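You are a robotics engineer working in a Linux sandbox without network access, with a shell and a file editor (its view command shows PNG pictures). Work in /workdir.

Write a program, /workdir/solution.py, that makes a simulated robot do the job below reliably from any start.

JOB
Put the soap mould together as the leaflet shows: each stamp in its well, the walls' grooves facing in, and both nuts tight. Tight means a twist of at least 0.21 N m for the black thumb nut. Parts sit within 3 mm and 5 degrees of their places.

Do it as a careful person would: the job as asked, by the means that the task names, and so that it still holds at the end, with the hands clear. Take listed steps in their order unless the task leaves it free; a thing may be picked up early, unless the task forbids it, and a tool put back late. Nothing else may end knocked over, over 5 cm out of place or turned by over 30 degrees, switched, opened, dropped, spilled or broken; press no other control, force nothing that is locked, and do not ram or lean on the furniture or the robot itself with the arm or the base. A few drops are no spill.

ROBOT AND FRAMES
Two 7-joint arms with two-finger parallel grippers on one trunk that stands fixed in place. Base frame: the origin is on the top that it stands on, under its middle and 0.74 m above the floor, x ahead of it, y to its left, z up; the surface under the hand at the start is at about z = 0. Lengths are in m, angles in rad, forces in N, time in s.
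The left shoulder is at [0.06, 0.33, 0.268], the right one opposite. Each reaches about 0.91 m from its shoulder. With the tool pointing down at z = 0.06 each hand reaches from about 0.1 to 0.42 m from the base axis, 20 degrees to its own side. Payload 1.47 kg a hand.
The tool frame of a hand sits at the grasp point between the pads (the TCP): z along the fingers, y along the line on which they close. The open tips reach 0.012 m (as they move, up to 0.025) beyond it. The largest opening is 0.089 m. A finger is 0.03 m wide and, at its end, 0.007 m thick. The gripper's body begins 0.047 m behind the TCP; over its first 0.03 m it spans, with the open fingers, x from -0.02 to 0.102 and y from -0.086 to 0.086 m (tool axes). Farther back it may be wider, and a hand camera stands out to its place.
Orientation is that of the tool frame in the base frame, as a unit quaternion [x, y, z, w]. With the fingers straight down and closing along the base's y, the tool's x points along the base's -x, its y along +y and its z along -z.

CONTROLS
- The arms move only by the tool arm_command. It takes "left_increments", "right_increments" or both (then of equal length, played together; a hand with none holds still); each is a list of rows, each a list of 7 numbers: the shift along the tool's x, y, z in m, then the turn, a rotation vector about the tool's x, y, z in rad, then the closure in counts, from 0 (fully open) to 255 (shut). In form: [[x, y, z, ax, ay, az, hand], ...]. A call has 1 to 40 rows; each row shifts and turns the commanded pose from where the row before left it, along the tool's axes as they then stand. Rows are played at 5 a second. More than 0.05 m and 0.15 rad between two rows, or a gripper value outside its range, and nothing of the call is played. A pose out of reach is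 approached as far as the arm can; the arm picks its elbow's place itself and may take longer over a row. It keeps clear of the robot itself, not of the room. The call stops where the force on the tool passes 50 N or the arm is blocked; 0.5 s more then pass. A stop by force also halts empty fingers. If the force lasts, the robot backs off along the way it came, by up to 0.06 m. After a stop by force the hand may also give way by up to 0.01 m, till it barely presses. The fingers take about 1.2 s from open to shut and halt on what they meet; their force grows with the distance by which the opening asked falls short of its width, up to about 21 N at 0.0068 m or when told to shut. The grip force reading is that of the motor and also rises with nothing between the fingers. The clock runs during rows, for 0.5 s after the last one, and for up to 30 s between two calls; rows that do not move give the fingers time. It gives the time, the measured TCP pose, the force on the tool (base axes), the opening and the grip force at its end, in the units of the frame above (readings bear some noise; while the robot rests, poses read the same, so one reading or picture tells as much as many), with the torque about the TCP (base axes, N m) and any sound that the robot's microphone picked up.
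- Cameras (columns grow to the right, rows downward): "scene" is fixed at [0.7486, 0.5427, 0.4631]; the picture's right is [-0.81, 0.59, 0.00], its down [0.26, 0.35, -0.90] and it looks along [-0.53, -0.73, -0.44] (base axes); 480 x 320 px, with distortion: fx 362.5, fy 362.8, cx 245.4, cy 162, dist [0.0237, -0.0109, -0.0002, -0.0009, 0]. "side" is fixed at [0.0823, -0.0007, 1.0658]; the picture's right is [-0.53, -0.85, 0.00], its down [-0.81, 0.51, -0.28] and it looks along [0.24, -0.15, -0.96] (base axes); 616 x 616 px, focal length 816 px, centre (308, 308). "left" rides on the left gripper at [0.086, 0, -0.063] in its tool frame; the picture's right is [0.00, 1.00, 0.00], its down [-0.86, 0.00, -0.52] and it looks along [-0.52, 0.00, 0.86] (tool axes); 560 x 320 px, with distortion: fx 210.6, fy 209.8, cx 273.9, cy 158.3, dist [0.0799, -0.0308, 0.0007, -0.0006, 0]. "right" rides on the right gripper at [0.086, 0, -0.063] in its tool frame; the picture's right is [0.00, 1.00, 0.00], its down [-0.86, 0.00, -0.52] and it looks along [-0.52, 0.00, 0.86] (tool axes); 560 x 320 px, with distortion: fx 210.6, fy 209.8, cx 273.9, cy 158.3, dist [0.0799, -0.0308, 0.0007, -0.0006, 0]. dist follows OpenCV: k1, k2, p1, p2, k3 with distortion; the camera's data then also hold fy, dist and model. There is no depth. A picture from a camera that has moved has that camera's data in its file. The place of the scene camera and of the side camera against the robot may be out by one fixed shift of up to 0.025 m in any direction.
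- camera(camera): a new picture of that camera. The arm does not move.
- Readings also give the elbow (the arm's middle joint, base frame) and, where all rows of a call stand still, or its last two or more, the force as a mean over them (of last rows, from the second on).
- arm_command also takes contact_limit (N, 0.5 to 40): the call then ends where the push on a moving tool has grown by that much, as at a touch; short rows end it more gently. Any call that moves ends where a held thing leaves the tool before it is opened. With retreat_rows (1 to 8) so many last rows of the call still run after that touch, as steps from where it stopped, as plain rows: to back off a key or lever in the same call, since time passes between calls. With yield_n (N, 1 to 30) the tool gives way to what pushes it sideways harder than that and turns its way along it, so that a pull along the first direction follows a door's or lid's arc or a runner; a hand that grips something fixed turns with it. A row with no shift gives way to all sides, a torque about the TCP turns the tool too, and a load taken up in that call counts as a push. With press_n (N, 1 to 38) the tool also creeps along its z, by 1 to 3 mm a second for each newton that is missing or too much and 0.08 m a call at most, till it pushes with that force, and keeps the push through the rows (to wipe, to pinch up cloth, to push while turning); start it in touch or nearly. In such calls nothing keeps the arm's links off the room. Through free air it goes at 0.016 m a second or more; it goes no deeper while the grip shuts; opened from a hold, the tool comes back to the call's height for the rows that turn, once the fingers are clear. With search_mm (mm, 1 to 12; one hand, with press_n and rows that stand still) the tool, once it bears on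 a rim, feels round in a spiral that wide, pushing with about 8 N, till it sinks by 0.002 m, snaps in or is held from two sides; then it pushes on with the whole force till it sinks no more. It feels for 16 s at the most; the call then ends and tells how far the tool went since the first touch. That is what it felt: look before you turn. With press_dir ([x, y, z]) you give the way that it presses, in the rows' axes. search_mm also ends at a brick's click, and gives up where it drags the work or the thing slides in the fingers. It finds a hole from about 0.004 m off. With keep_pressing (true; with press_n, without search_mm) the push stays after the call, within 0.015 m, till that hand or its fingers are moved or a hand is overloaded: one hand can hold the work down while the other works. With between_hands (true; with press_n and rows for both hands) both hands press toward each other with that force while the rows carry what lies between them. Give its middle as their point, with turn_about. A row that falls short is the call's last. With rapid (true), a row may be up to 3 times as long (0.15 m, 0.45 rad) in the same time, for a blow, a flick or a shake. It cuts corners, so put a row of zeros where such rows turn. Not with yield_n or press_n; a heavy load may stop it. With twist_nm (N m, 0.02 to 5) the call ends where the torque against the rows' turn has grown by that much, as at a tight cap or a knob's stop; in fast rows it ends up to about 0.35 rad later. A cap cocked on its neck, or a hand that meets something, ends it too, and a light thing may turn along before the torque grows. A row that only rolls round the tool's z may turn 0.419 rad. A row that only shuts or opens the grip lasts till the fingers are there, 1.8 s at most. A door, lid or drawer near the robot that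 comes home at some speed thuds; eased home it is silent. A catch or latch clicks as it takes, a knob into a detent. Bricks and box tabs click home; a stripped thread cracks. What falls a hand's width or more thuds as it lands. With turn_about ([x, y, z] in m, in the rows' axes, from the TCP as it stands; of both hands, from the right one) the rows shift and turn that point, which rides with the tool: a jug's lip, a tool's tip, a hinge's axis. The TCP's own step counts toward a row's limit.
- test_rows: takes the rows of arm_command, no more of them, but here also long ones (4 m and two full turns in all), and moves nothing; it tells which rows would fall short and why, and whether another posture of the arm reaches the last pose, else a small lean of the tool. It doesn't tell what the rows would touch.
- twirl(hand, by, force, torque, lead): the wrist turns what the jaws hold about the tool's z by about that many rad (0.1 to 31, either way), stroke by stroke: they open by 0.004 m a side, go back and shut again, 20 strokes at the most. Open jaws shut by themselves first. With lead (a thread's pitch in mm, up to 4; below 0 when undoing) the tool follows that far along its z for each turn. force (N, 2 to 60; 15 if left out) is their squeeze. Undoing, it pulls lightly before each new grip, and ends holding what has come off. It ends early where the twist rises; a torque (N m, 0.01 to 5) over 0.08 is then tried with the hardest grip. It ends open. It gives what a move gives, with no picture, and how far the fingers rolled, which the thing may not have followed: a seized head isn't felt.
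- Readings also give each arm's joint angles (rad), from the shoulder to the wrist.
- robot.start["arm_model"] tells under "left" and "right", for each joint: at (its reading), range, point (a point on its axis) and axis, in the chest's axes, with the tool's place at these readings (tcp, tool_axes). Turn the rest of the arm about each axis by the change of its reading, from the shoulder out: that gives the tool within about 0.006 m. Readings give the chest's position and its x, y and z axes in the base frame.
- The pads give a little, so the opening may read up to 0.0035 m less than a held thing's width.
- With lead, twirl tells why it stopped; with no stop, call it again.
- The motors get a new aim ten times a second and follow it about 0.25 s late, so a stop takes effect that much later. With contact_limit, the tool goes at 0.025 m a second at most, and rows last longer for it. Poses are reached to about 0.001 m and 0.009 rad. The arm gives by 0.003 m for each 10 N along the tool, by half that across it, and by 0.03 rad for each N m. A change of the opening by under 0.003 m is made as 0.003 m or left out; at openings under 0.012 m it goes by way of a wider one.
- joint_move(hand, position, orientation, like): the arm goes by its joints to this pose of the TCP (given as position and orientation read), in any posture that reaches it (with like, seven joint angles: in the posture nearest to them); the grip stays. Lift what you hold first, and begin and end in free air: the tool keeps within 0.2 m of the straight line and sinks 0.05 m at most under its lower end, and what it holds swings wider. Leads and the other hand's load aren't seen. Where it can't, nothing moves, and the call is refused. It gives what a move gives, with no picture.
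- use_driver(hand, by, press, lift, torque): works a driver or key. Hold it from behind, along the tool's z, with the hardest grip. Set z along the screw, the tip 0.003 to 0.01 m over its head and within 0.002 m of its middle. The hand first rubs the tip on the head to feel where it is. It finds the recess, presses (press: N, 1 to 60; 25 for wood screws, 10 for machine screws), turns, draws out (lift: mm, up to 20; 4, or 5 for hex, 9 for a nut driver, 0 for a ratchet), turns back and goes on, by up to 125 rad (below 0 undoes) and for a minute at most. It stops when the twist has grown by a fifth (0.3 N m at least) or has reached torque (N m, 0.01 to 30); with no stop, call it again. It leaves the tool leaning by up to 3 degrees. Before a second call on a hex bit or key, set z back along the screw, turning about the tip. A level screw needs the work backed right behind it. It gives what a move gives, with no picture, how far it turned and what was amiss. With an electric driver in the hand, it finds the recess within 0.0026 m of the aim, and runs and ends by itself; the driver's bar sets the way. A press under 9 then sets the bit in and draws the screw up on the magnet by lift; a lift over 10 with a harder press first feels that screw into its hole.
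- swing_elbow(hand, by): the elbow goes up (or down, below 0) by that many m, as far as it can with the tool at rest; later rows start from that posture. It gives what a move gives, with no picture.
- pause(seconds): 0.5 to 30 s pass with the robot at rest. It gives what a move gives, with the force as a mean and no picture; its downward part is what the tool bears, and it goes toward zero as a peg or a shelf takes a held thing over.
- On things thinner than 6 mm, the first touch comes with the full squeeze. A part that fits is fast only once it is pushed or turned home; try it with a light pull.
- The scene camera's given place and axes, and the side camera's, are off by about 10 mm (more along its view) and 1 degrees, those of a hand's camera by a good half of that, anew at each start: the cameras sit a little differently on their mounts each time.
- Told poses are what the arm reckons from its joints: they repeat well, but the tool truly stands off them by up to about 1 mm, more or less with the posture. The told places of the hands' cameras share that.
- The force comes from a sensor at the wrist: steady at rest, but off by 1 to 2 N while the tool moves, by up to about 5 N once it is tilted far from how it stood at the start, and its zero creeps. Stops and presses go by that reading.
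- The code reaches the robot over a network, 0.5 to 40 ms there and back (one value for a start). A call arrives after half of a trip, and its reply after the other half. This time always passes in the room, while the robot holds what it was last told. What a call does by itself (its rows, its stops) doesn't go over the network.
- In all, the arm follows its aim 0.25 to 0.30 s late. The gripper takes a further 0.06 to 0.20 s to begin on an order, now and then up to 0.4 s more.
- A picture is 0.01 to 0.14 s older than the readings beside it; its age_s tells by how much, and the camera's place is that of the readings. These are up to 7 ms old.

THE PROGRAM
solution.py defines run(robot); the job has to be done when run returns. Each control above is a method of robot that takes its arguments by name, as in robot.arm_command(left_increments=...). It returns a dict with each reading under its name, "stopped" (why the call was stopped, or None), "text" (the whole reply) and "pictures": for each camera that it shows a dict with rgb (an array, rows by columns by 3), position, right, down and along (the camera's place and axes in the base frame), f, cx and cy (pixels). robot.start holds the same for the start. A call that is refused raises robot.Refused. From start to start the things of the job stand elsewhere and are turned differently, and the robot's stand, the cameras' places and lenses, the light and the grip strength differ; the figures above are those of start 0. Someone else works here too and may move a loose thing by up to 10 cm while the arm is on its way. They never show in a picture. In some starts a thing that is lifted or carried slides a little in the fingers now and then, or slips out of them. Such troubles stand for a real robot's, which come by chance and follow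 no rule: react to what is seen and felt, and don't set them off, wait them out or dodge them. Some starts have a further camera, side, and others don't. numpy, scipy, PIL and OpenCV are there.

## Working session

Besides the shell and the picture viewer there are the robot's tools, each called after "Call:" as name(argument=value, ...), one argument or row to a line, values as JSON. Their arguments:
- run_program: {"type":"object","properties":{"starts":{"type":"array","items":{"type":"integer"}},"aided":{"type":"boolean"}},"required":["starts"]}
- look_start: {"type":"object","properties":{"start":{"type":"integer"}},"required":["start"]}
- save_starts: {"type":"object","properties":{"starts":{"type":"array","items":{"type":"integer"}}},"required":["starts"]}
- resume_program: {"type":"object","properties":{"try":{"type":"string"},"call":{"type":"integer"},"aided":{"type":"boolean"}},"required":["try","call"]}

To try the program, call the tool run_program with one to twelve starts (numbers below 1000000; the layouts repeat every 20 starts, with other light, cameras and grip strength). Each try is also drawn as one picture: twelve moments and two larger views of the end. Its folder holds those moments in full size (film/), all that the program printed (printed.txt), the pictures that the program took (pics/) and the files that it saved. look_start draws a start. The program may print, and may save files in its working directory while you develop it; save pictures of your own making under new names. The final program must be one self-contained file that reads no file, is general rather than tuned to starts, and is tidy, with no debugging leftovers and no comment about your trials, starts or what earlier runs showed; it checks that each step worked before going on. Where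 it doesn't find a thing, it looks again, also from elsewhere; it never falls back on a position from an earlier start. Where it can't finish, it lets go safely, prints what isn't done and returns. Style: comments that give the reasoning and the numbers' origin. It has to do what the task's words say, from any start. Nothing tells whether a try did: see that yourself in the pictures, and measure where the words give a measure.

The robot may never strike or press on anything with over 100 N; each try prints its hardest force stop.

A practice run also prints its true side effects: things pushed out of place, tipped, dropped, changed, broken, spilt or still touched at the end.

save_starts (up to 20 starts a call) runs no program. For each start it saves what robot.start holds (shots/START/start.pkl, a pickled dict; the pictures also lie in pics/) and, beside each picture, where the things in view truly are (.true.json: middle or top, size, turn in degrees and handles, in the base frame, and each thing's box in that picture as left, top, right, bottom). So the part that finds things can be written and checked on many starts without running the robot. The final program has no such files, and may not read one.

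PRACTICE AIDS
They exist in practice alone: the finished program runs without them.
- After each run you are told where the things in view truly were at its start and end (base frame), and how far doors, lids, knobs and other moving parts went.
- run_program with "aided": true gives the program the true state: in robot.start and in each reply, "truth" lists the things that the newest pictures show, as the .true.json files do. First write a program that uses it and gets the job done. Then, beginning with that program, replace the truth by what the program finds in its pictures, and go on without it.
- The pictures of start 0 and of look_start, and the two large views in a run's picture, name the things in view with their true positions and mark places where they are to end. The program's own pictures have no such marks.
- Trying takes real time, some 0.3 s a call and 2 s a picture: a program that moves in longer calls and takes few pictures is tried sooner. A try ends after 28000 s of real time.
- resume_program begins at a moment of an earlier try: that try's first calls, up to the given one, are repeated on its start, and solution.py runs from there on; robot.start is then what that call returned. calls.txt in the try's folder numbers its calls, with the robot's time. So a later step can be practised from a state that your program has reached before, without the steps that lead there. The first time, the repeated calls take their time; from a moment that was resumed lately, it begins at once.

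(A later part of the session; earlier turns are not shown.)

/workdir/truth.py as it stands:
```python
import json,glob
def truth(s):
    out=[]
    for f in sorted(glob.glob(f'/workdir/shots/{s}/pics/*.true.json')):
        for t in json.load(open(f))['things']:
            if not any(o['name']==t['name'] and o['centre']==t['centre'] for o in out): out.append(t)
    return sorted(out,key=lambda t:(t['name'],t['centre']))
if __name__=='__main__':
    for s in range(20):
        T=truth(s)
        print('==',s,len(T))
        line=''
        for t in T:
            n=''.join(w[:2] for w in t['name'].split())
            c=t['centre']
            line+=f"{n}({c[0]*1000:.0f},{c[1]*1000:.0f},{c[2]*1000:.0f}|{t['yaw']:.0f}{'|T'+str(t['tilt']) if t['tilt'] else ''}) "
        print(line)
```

View /workdir/v/side_6.png

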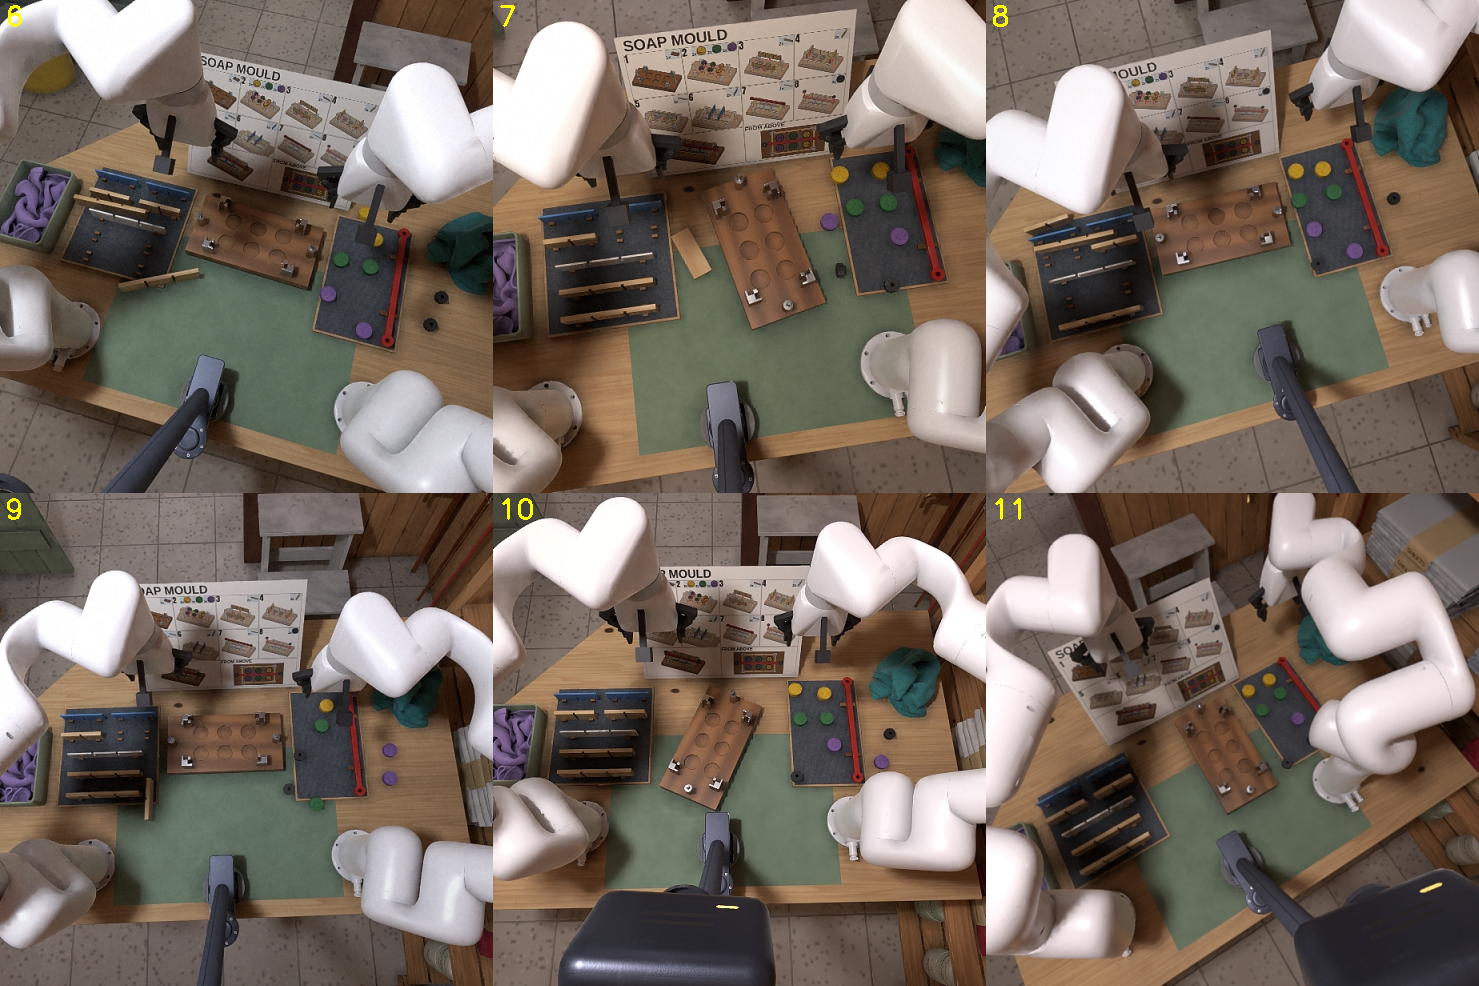

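```bash
cd /workdir; cat > lib0.py <<'E'
import numpy as np, cv2, pickle, os
from scipy.spatial.transform import Rotation as Rot
DOWN = np.array([[-1.,0,0],[0,1,0],[0,0,-1]])
def Rz(a): return Rot.from_rotvec([0,0,a]).as_matrix()
def Ry(a): return Rot.from_rotvec([0,a,0]).as_matrix()
def Rx(a): return Rot.from_rotvec([a,0,0]).as_matrix()
class Bot:
    def __init__(s, robot):
        s.r=robot; s.last=robot.start; s.grip={'left':0,'right':0}; s.n=0
    def pose(s,h):
        return np.array(s.last[h+'_position']), Rot.from_quat(s.last[h+'_orientation']).as_matrix()
    def rows(s,h,targets,step=0.04,turn=0.12,grip=None):
        p,R=s.pose(h); rows=[]
        g=s.grip[h] if grip is None else grip
        for q,Q in targets:
            q=np.array(q,float); Q=R if Q is None else Q
            rv=Rot.from_matrix(R.T@Q).as_rotvec()
            n=max(1,int(np.ceil(max(np.linalg.norm(q-p)/step,np.linalg.norm(rv)/turn))))
            d=(q-p)/n
            for i in range(n):
                rows.append([*map(float,R.T@d),*map(float,rv/n),int(g)])
                R=R@Rot.from_rotvec(rv/n).as_matrix()
            p=q
        s.grip[h]=g
        return rows
    def go(s,h,p,R=None,step=0.04,turn=0.12,grip=None,**kw):
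        rows=s.rows(h,[(p,R)],step,turn,grip)
        for i in range(0,len(rows),40):
            s.last=s.r.arm_command(**{h+'_increments':rows[i:i+40]},**kw)
            if s.last['stopped']: print('stopped',s.last['stopped']); break
        return s.last
    def look(s,h,cam_pos,R):
        s.go(h,np.array(cam_pos)-R@np.array([0.086,0,-0.063]),R)
        return s.snap(h)
    def snap(s,h):
        r=s.r.camera(camera=h); return r['pictures'][h]
E
cat > solution.py <<'E'
import sys, os, time
sys.path.insert(0,'/workdir')
from lib0 import *
def run(robot):
    print(os.getcwd(), os.listdir('.'))
    b=Bot(robot)
    t0=time.time()
    r=b.go('left',[0.38,-0.06,0.28],DOWN)
    print(r['text']); print(r.keys(), r['pictures'].keys(), time.time()-t0)
    # leaflet
    R=Ry(-0.3)@DOWN
    for y in (0.0,-0.1,-0.2):
        for x,z in ((0.40,0.17),(0.45,0.24)):
            p=b.look('left',[x,y,z+0.02],R)
    b.go('left',[0.38,-0.06,0.28],DOWN)
    # base
    for y in (-0.05,-0.155,-0.26):
        b.look('left',[0.28,y,0.19],DOWN)
    b.look('left',[0.36,-0.155,0.22],Ry(0.54)@DOWN)
    b.go('left',[0.3,0.15,0.25],DOWN)
    for x in (0.16,0.22,0.28,0.34):
        b.look('left',[x,0.15,0.15],DOWN)
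    print(time.time()-t0)
E
```

```text
(no output)
```

Call:
run_program(
  starts=[0],
  aided=true,
)

```text
start 0: the program ran to its end; ended at 27 s after 31 calls; force stops 0; side effects: none; picture: runs/003_start0/film.png
truly, at the start (base frame, m): soap mould base middle [0.367, -0.155, 0.047], turned -88.0 degrees; long wall middle [0.239, 0.149, 0.028], turned 90.0 degrees; short wall middle [0.395, 0.213, 0.028], turned 90.0 degrees; cross divider middle [0.447, 0.215, 0.028], turned -90.0 degrees; long wall middle [0.291, 0.149, 0.028], turned 90.0 degrees; short wall middle [0.395, 0.085, 0.028], turned 90.0 degrees; cross divider middle [0.447, 0.081, 0.028], turned -90.0 degrees; long divider middle [0.343, 0.149, 0.028], turned -90.0 degrees; lavender stamp middle [0.222, -0.318, 0.007], turned -157.0 degrees; lavender stamp middle [0.233, -0.383, 0.015], turned -149.0 degrees; pine stamp middle [0.398, -0.376, 0.015], turned 177.0 degrees; pine stamp middle [0.399, -0.434, 0.015], turned -176.0 degrees; honey stamp middle [0.451, -0.366, 0.015], turned -90.0 degrees; honey stamp middle [0.451, -0.436, 0.015], turned -90.0 degrees; clamp bar middle [0.37, -0.499, 0.022], turned -4.0 degrees; black thumb nut middle [0.335, -0.578, 0.009], turned 124.0 degrees
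truly, at the end (base frame, m): soap mould base middle [0.367, -0.155, 0.047], turned -88.0 degrees; long wall middle [0.239, 0.149, 0.028], turned 90.0 degrees; short wall middle [0.395, 0.213, 0.028], turned 90.0 degrees; cross divider middle [0.447, 0.215, 0.028], turned -90.0 degrees; long wall middle [0.291, 0.149, 0.028], turned 90.0 degrees; short wall middle [0.395, 0.085, 0.028], turned 90.0 degrees; cross divider middle [0.447, 0.081, 0.028], turned -90.0 degrees; long divider middle [0.343, 0.149, 0.028], turned -90.0 degrees; lavender stamp middle [0.222, -0.318, 0.007], turned -157.0 degrees; lavender stamp middle [0.233, -0.383, 0.015], turned -149.0 degrees; pine stamp middle [0.398, -0.376, 0.015], turned 177.0 degrees; pine stamp middle [0.399, -0.434, 0.015], turned -176.0 degrees; honey stamp middle [0.451, -0.366, 0.015], turned -90.0 degrees; honey stamp middle [0.451, -0.436, 0.015], turned -90.0 degrees; clamp bar middle [0.37, -0.499, 0.022], turned -4.0 degrees; black thumb nut middle [0.335, -0.578, 0.009], turned 124.0 degrees
/workdir/runs/003_start0 ['.link', 'solution.py', 'printed.txt', 'pics']
t: 1.2
left_position: [0.3795, -0.0592, 0.2795]
left_orientation: [-0.001, 1.0, 0.0, 0.001]
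left_ft_force: [0.2, 0.0, 0.2]
left_wrist_torque: [-0.01, 0.03, 0.01]
left_opening: 0.0889
left_finger_force: 0.2
left_joint angles: [0.7, 0.089, 0.192, 1.789, -0.019, 1.265, -2.243]
left_elbow: [0.1131, 0.2729, 0.555]
right_position: [0.3773, -0.4616, 0.3494]
right_orientation: [0.0, 1.0, 0.0, 0.0]
right_ft_force: [0.0, 0.2, -0.1]
right_wrist_torque: [-0.02, 0.0, 0.0]
right_opening: 0.0889
right_finger_force: 0.0
right_joint angles: [-1.061, -0.534, 0.492, 2.121, 0.243, 1.506, 2.496]
right_elbow: [0.0282, -0.222, 0.544]
left joints allow a turn about the tool's z of: [0.698, -5.236]
chest position: [-0.0001, 0.0001, 0.268]
chest axes: [[1.0, 0.0, 0.0], [0.0, 1.0, 0.0], [0.0, 0.0, 1.0]]
dict_keys(['stopped', 'text', 't', 'left_position', 'left_orientation', 'left_ft_force', 'left_wrist_torque', 'left_opening', 'left_finger_force', 'left_joint angles', 'left_elbow', 'right_position', 'right_orientation', 'right_ft_force', 'right_wrist_torque', 'right_opening', 'right_finger_force', 'right_joint angles', 'right_elbow', "left joints allow a turn about the tool's z of", 'chest position', 'chest axes', 'truth', 'pictures']) dict_keys([]) 1.09474778175354
28.43097686767578
```

```bash
cd /workdir; ls runs/003_start0 runs/003_start0/pics runs/003_start0/film; head -20 runs/003_start0/calls.txt | cut -c1-200
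cat > mont.py <<'E'
import cv2,sys,numpy as np
# mont.py out cols scale [rot] files...
out,cols,sc=sys.argv[1],int(sys.argv[2]),float(sys.argv[3]); fs=sys.argv[4:]
rot=False
if fs[0]=='rot': rot=True; fs=fs[1:]
ims=[]
for f in fs:
    im=cv2.imread(f)
    if rot: im=im[::-1,::-1]
    im=cv2.resize(im,None,fx=sc,fy=sc,interpolation=cv2.INTER_CUBIC if sc>1 else cv2.INTER_AREA)
    p=f.split('/')
    cv2.putText(im,(p[-3] if len(p)>2 else '')+' '+p[-1][:-4],(3,14),0,0.45,(0,255,255),1)
    ims.append(im)
H=max(i.shape[0] for i in ims);W=max(i.shape[1] for i in ims)
ims=[cv2.copyMakeBorder(i,0,H-i.shape[0],0,W-i.shape[1],cv2.BORDER_CONSTANT) for i in ims]
while len(ims)%cols: ims.append(np.zeros_like(ims[0]))
cv2.imwrite(out,np.vstack([np.hstack(ims[i:i+cols]) for i in range(0,len(ims),cols)]))
E
F=$(ls runs/003_start0/pics/*left.png | grep -v 000_); python3 mont.py v/a.png 2 1.5 rot $(echo $F | cut -d' ' -f1-6);  python3 mont.py v/b.png 2 1.5 rot $(echo $F | cut -d' ' -f7-14)
```

```text
runs/003_start0:
calls.txt
film
film.png
pics
printed.txt
solution.py

runs/003_start0/film:
00_0s.png
01_0s.png
02_6s.png
03_6s.png
04_11s.png
05_11s.png
06_17s.png
07_17s.png
08_23s.png
09_23s.png
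10_27s.png
11_27s.png

runs/003_start0/pics:
000_left.json
000_left.png
000_right.json
000_right.png
000_scene.json
000_scene.png
000_side.json
000_side.png
003_left.json
003_left.png
005_left.json
005_left.png
008_left.json
008_left.png
010_left.json
010_left.png
012_left.json
012_left.png
015_left.json
015_left.png
018_left.json
018_left.png
020_left.json
020_left.png
023_left.json
023_left.png
025_left.json
025_left.png
029_left.json
029_left.png
031_left.json
031_left.png
033_left.json
033_left.png
035_left.json
035_left.png
1 1.2 s arm_command
2 2.8 s arm_command
3 2.9 s camera
4 4.0 s arm_command
5 4.0 s camera
6 6.2 s arm_command
7 6.2 s camera
8 8.2 s arm_command
9 8.2 s camera
10 9.9 s arm_command
11 9.9 s camera
12 11.2 s arm_command
13 11.2 s camera
14 13.2 s arm_command
15 14.5 s arm_command
16 14.5 s camera
17 15.9 s arm_command
18 15.9 s camera
19 17.1 s arm_command
20 17.1 s camera
```

View /workdir/v/a.png

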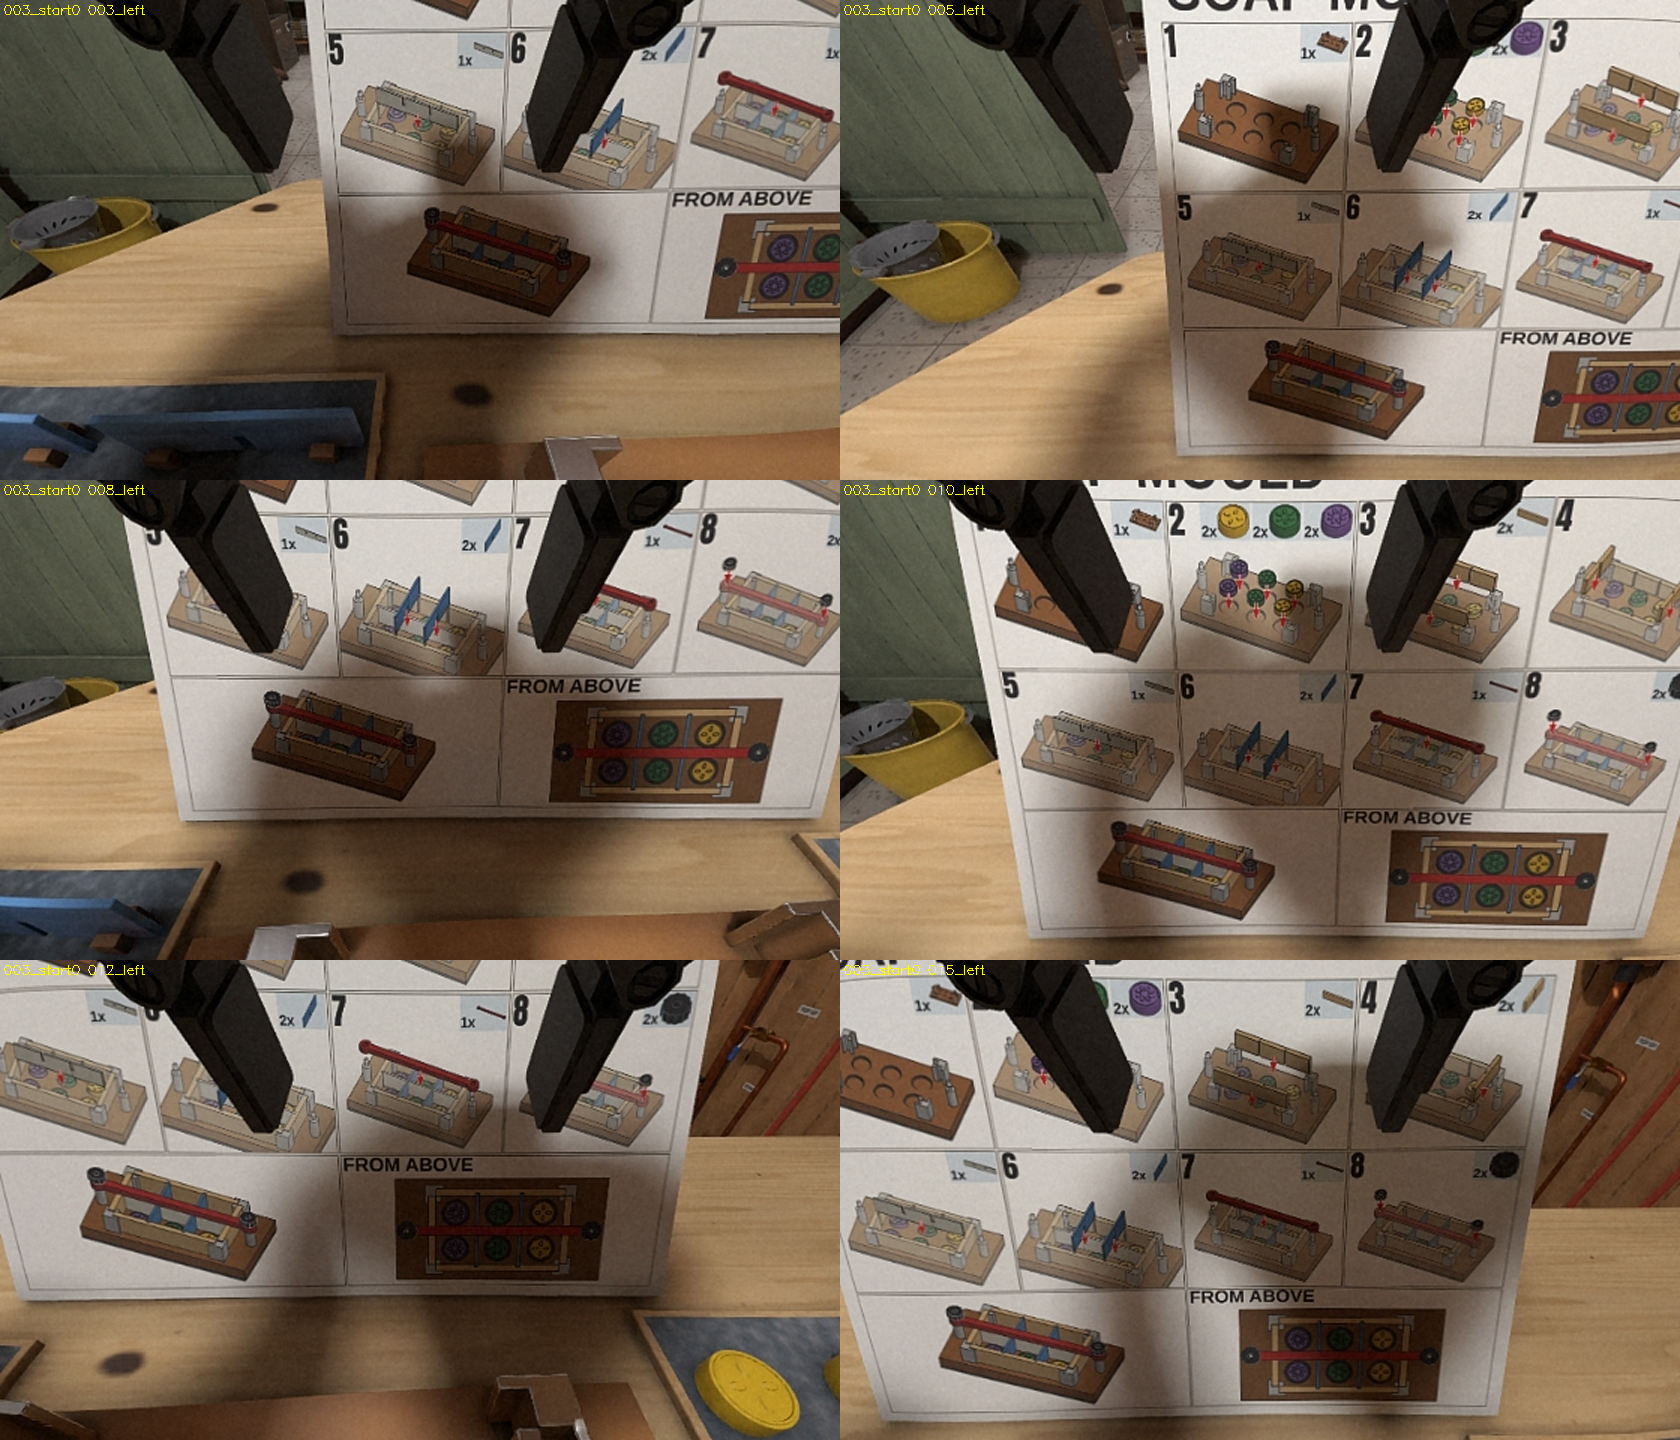

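View /workdir/v/b.png

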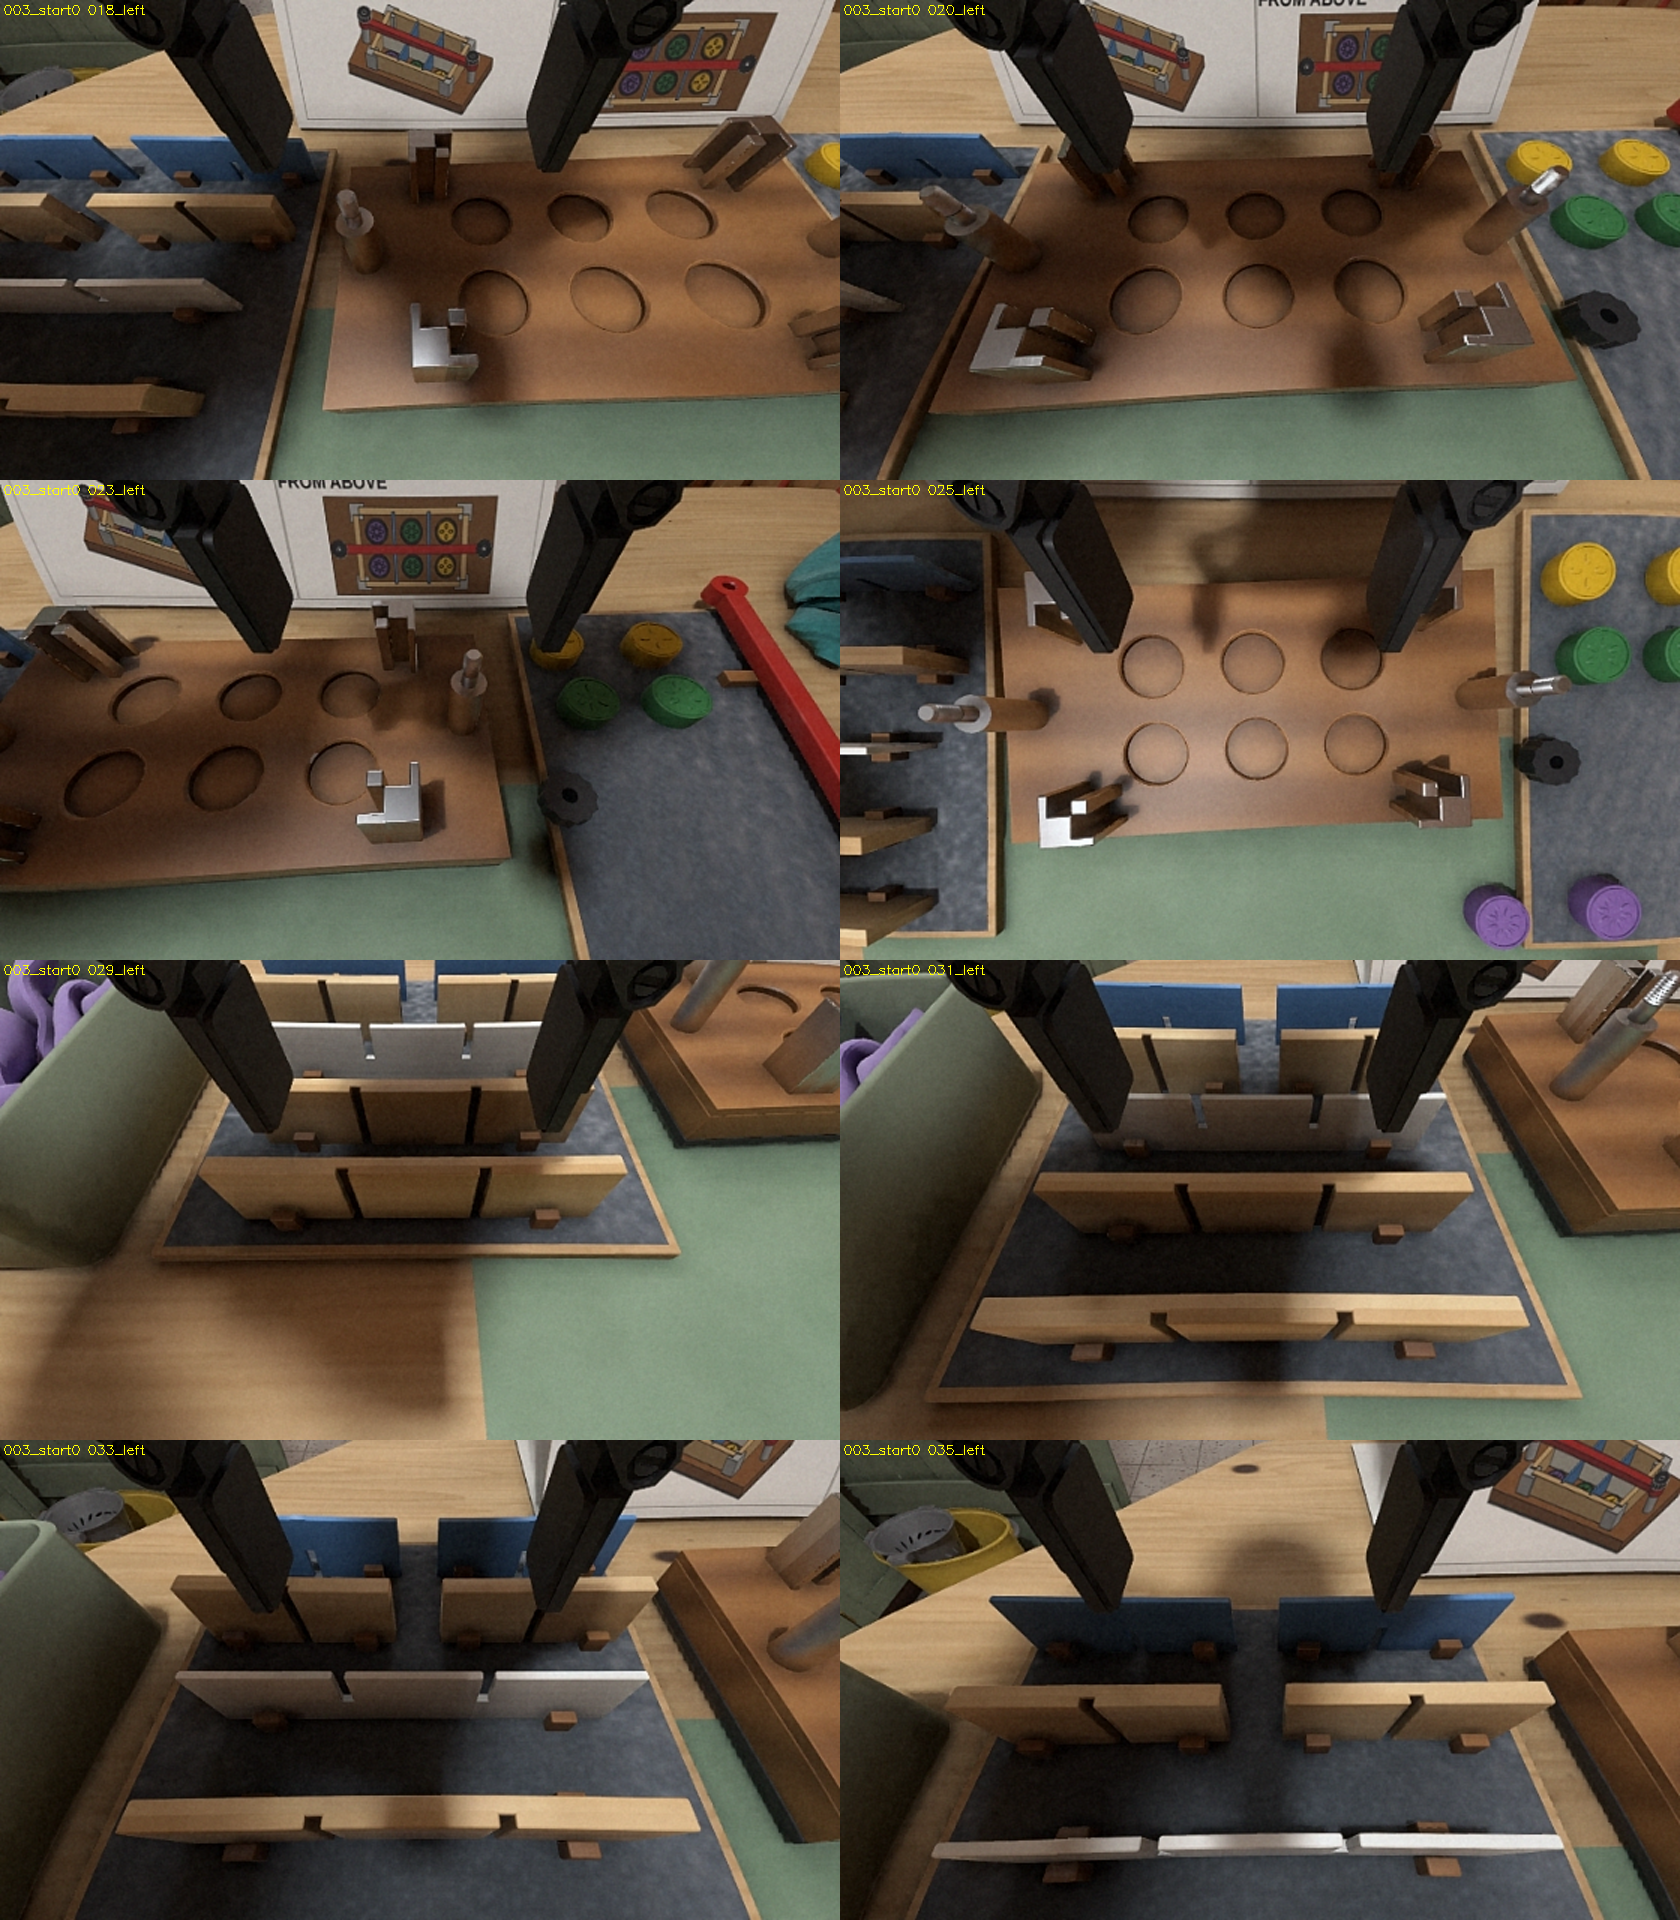

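```bash
cd /workdir; ls runs/002_start7/pics; python3 mont.py v/a.png 1 2 runs/002_start7/pics/000_side.png
```

```text
000_left.json
000_left.png
000_right.json
000_right.png
000_scene.json
000_scene.png
000_side.json
000_side.png
```

View /workdir/v/a.png

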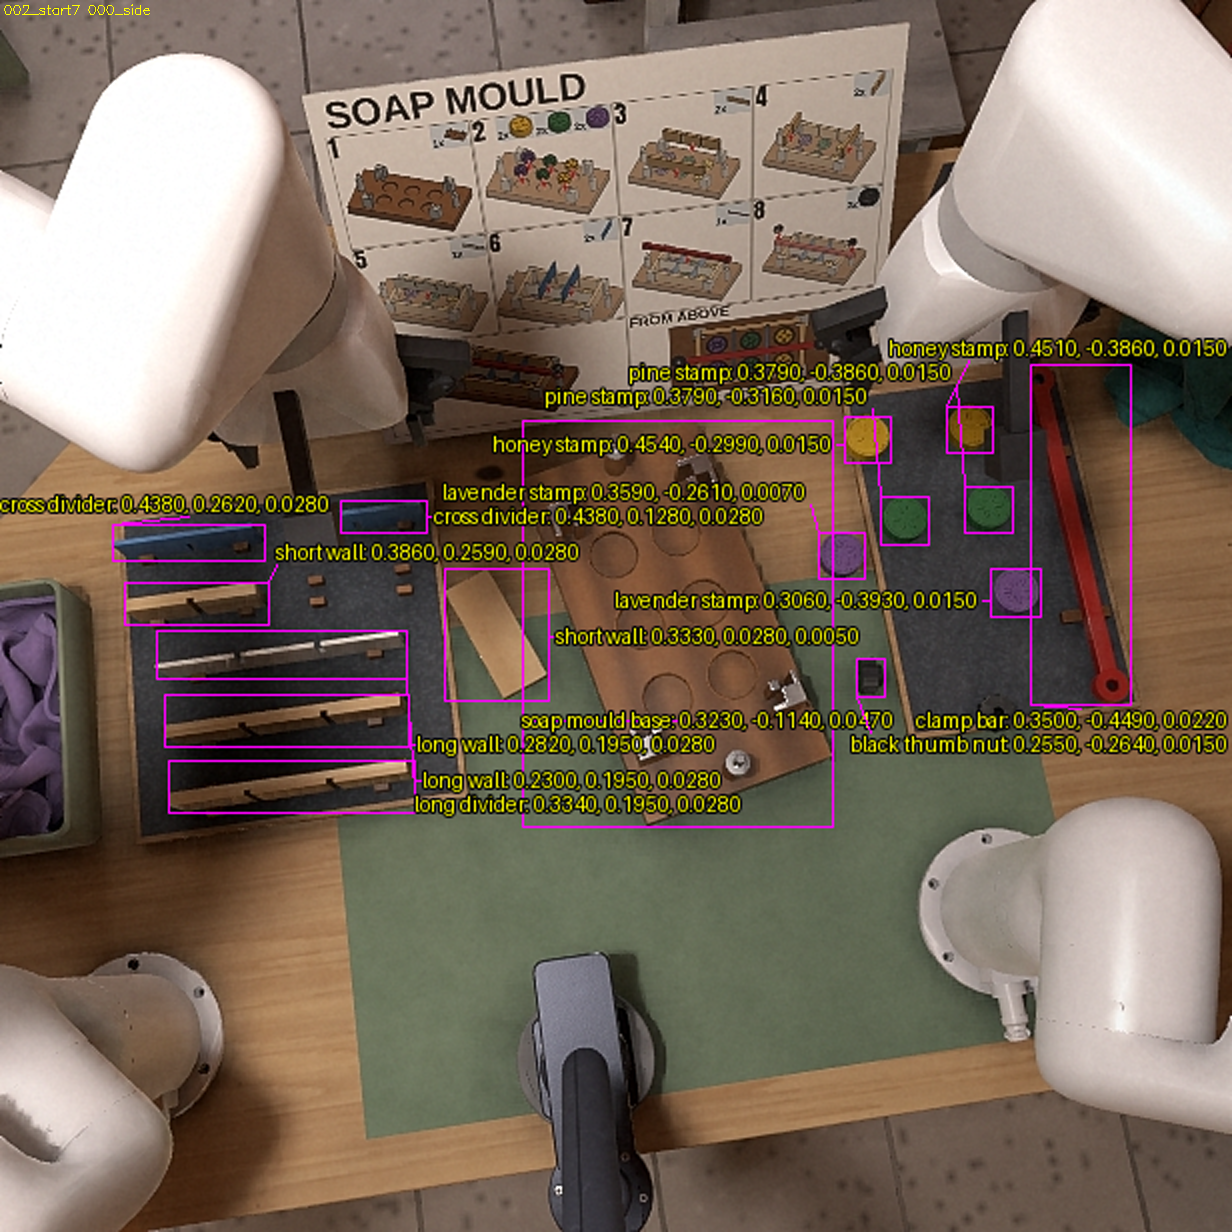

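View /workdir/runs/003_start0/film.png

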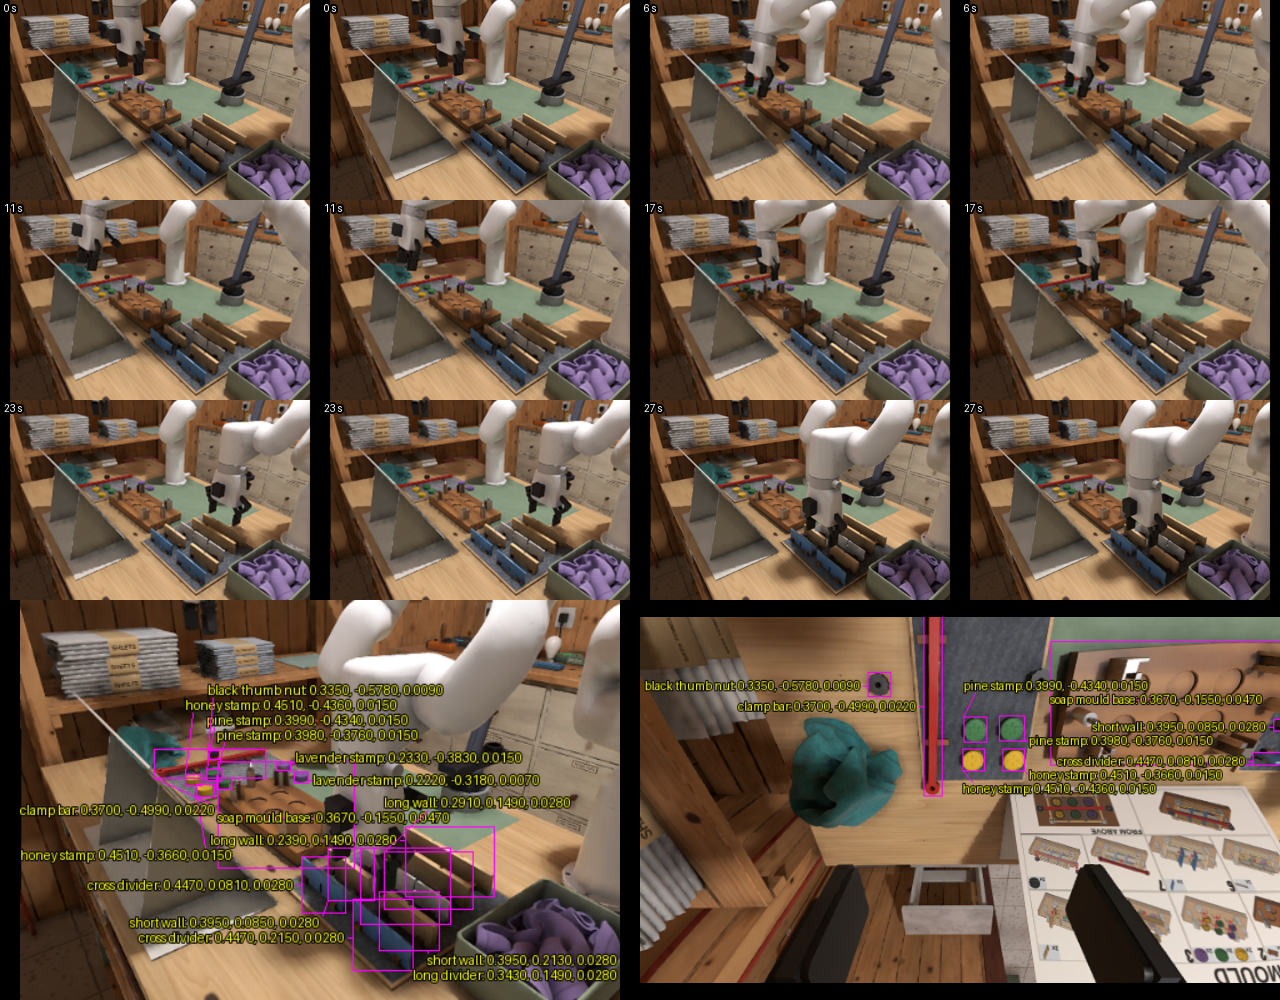

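```bash
cd /workdir
cat > solution.py <<'E'
import sys, os, time
sys.path.insert(0,'/workdir')
from lib0 import *
AL=np.array([-0.5164,0,0.8563])
def run(robot):
    b=Bot(robot)
    b.go('right',[0.25,-0.55,0.35],DOWN)
    C=np.array([0.367,-0.155,0.03])
    def view(T,yaw,tilt,d,roll=0):
        R=Rz(np.radians(yaw))@Ry(np.radians(tilt))@Rx(np.radians(roll))@DOWN
        cam=np.array(T)-d*(R@AL)
        tcp=cam-R@np.array([0.086,0,-0.063])
        if tcp[2]<0.112:
            cam=cam-(R@AL)*(0.112-tcp[2])/(-(R@AL)[2])
        p=b.look('left',cam,R)
        print(yaw,tilt,b.last['left_position'],b.last['left_joint angles'])
    for yaw in (0,45,90,135,180,225,270):
        view(C,yaw,0,0.2)
        view(C,yaw,20,0.2)
        if yaw in (0,180):
            for dy in (-0.09,0.09):
                view(C+[-0.05,dy,0.03],yaw,15,0.12)
                view(C+[0.05,dy,0.03],yaw,15,0.12)
            view(C,yaw,10,0.22,20); view(C,yaw,10,0.22,-20)
        if yaw in (90,270):
            for dy in (-0.12,0.12):
                view(C+[0,dy,0.03],yaw,0,0.12)
    view(C,180,0,0.25); view(C,90,0,0.25)
    # stamps and nut
    for T in ([0.42,-0.37,0.02],[0.33,-0.33,0.02],[0.23,-0.25,0.02]):
        view(T,90,0,0.2)
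    view(C,0,0,0.25)
    b.go('left',[0.42,-0.1,0.2],Ry(-0.5)@DOWN)
    for g in (0,50,100,150,200,225,255):
        r=b.go('left',[0.42,-0.1,0.2],Ry(-0.5)@DOWN,grip=g)
        r=b.go('left',[0.42,-0.1,0.2],Ry(-0.5)@DOWN,grip=g)
        print(g,r['left_opening'],r['left_finger_force']); b.snap('left')
E
```

```text
(no output)
```

Call:
run_program(
  starts=[0],
)

```text
start 0: the program ran to its end; ended at 80 s after 95 calls; force stops 0; side effects: none; picture: runs/004_start0/film.png
truly, at the start (base frame, m): soap mould base middle [0.367, -0.155, 0.047], turned -88.0 degrees; long wall middle [0.239, 0.149, 0.028], turned 90.0 degrees; short wall middle [0.395, 0.213, 0.028], turned 90.0 degrees; cross divider middle [0.447, 0.215, 0.028], turned -90.0 degrees; long wall middle [0.291, 0.149, 0.028], turned 90.0 degrees; short wall middle [0.395, 0.085, 0.028], turned 90.0 degrees; cross divider middle [0.447, 0.081, 0.028], turned -90.0 degrees; long divider middle [0.343, 0.149, 0.028], turned -90.0 degrees; lavender stamp middle [0.222, -0.318, 0.007], turned -157.0 degrees; lavender stamp middle [0.233, -0.383, 0.015], turned -149.0 degrees; pine stamp middle [0.398, -0.376, 0.015], turned 177.0 degrees; pine stamp middle [0.399, -0.434, 0.015], turned -176.0 degrees; honey stamp middle [0.451, -0.366, 0.015], turned -90.0 degrees; honey stamp middle [0.451, -0.436, 0.015], turned -90.0 degrees; clamp bar middle [0.37, -0.499, 0.022], turned -4.0 degrees; black thumb nut middle [0.335, -0.578, 0.009], turned 124.0 degrees
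truly, at the end (base frame, m): soap mould base middle [0.367, -0.155, 0.047], turned -88.0 degrees; long wall middle [0.239, 0.149, 0.028], turned 90.0 degrees; short wall middle [0.395, 0.213, 0.028], turned 90.0 degrees; cross divider middle [0.447, 0.215, 0.028], turned -90.0 degrees; long wall middle [0.291, 0.149, 0.028], turned 90.0 degrees; short wall middle [0.395, 0.085, 0.028], turned 90.0 degrees; cross divider middle [0.447, 0.081, 0.028], turned -90.0 degrees; long divider middle [0.343, 0.149, 0.028], turned -90.0 degrees; lavender stamp middle [0.222, -0.318, 0.007], turned -157.0 degrees; lavender stamp middle [0.233, -0.383, 0.015], turned -149.0 degrees; pine stamp middle [0.398, -0.376, 0.015], turned 177.0 degrees; pine stamp middle [0.399, -0.434, 0.015], turned -176.0 degrees; honey stamp middle [0.451, -0.366, 0.015], turned -90.0 degrees; honey stamp middle [0.451, -0.436, 0.015], turned -90.0 degrees; clamp bar middle [0.37, -0.499, 0.022], turned -4.0 degrees; black thumb nut middle [0.335, -0.578, 0.009], turned 124.0 degrees
43, -2.059]
0 10 [0.3606, -0.1128, 0.1513] [0.492, 0.225, 0.393, 2.082, 0.41, 0.726, -2.531]
45 0 [0.3548, -0.1667, 0.1384] [0.922, 0.45, 0.134, 1.709, -0.073, 0.99, -1.274]
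45 20 [0.3815, -0.1396, 0.1372] [0.642, 0.419, 0.243, 1.805, 0.314, 0.927, -1.681]
90 0 [0.3672, -0.1729, 0.1379] [1.002, 0.483, 0.028, 1.655, -0.019, 1.004, -0.539]
90 20 [0.3663, -0.1345, 0.1379] [0.801, 0.237, 0.148, 2.119, 0.342, 0.527, -0.908]
90 0 [0.3676, -0.258, 0.1113] [1.084, 0.796, 0.009, 1.218, -0.007, 1.131, -0.475]
90 0 [0.3664, -0.0192, 0.1119] [0.864, 0.143, -0.016, 2.229, 0.007, 0.768, -0.724]
135 0 [0.3791, -0.1672, 0.1379] [1.073, 0.492, -0.089, 1.641, 0.052, 1.014, 0.185]
135 20 [0.3526, -0.1401, 0.1383] [1.171, 0.204, -0.147, 2.196, -0.134, 0.401, 0.358]
180 0 [0.3845, -0.1547, 0.1377] [1.143, 0.475, -0.194, 1.679, 0.103, 1.004, 0.916]
180 20 [0.3464, -0.155, 0.1375] [1.47, 0.337, -0.367, 1.97, -0.304, 0.723, 1.342]
180 15 [0.2885, -0.2461, 0.112] [1.473, 0.581, -0.25, 1.635, -0.154, 0.867, 1.367]
180 15 [0.3896, -0.2445, 0.1114] [1.29, 0.702, -0.236, 1.447, -0.101, 0.894, 1.178]
180 15 [0.2893, -0.0645, 0.112] [1.422, 0.07, -0.307, 2.367, -0.37, 0.62, 1.412]
180 15 [0.39, -0.0659, 0.1122] [1.323, 0.236, -0.398, 2.185, -0.215, 0.595, 1.107]
180 10 [0.3739, -0.1115, 0.1511] [1.182, 0.138, -0.234, 2.258, 0.255, 0.379, 0.703]
180 10 [0.3738, -0.1985, 0.1502] [1.314, 0.82, -0.29, 1.096, -0.096, 1.484, 1.138]
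225 0 [0.3787, -0.1429, 0.1386] [1.283, 0.443, -0.356, 1.745, 0.182, 0.983, 1.648]
225 20 [0.3532, -0.1695, 0.1386] [1.522, 0.593, -0.464, 1.564, -0.086, 1.154, 1.943]
270 0 [0.3665, -0.1377, 0.1381] [1.436, 0.436, -0.511, 1.792, 0.251, 0.981, 2.388]
270 20 [0.3673, -0.1753, 0.137] [1.374, 0.84, -0.487, 1.134, 0.166, 1.534, 2.52]
270 0 [0.3665, -0.2924, 0.1122] [1.3, 0.983, -0.38, 0.939, 0.33, 1.272, 2.552]
270 0 [0.3674, -0.0515, 0.1115] [1.44, 0.258, -0.567, 2.126, 0.192, 0.803, 2.325]
180 0 [0.4107, -0.1554, 0.182] [1.185, 0.492, -0.304, 1.534, 0.154, 1.143, 0.846]
90 0 [0.3667, -0.1984, 0.181] [1.07, 0.513, -0.033, 1.482, 0.019, 1.141, -0.534]
90 0 [0.3949, -0.2991, 0.1512] [1.084, 1.154, -0.01, 0.469, 0.01, 1.511, -0.485]
90 0 [0.3725, -0.3133, 0.1432] [1.119, 1.248, -0.005, 0.323, 0.005, 1.562, -0.454]
90 0 [0.2397, -0.2708, 0.1297] [1.25, 0.625, 0.04, 1.454, -0.031, 1.063, -0.265]
0 0 [0.3248, -0.1555, 0.1811] [0.812, 0.326, 0.295, 1.775, -0.106, 1.052, -2.0]
0 0.0889 0.0
50 0.0722 0.1
100 0.0538 0.0
150 0.0367 0.0
200 0.0187 0.0
225 0.0109 0.0
255 0.0 17.3
```

```bash
cd /workdir; ls runs/004_start0/pics/*left.png | xargs -n1 basename | tr '\n' ' '; F=($(ls runs/004_start0/pics/*left.png | grep -v 000_)); python3 mont.py v/a.png 2 1.5 rot ${F[2]} ${F[3]} ${F[12]} ${F[13]} ${F[32]} ${F[33]};  python3 mont.py v/b.png 3 1 rot ${F[36]} ${F[37]} ${F[38]} ${F[39]} ${F[40]} ${F[42]}
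```

```text
000_left.png 003_left.png 006_left.png 008_left.png 010_left.png 012_left.png 015_left.png 017_left.png 019_left.png 022_left.png 024_left.png 026_left.png 028_left.png 031_left.png 033_left.png 035_left.png 037_left.png 040_left.png 042_left.png 044_left.png 046_left.png 049_left.png 051_left.png 053_left.png 055_left.png 058_left.png 060_left.png 062_left.png 064_left.png 067_left.png 069_left.png 072_left.png 074_left.png 076_left.png 079_left.png 081_left.png 084_left.png 088_left.png 092_left.png 095_left.png 098_left.png 102_left.png 105_left.png 108_left.png 
```

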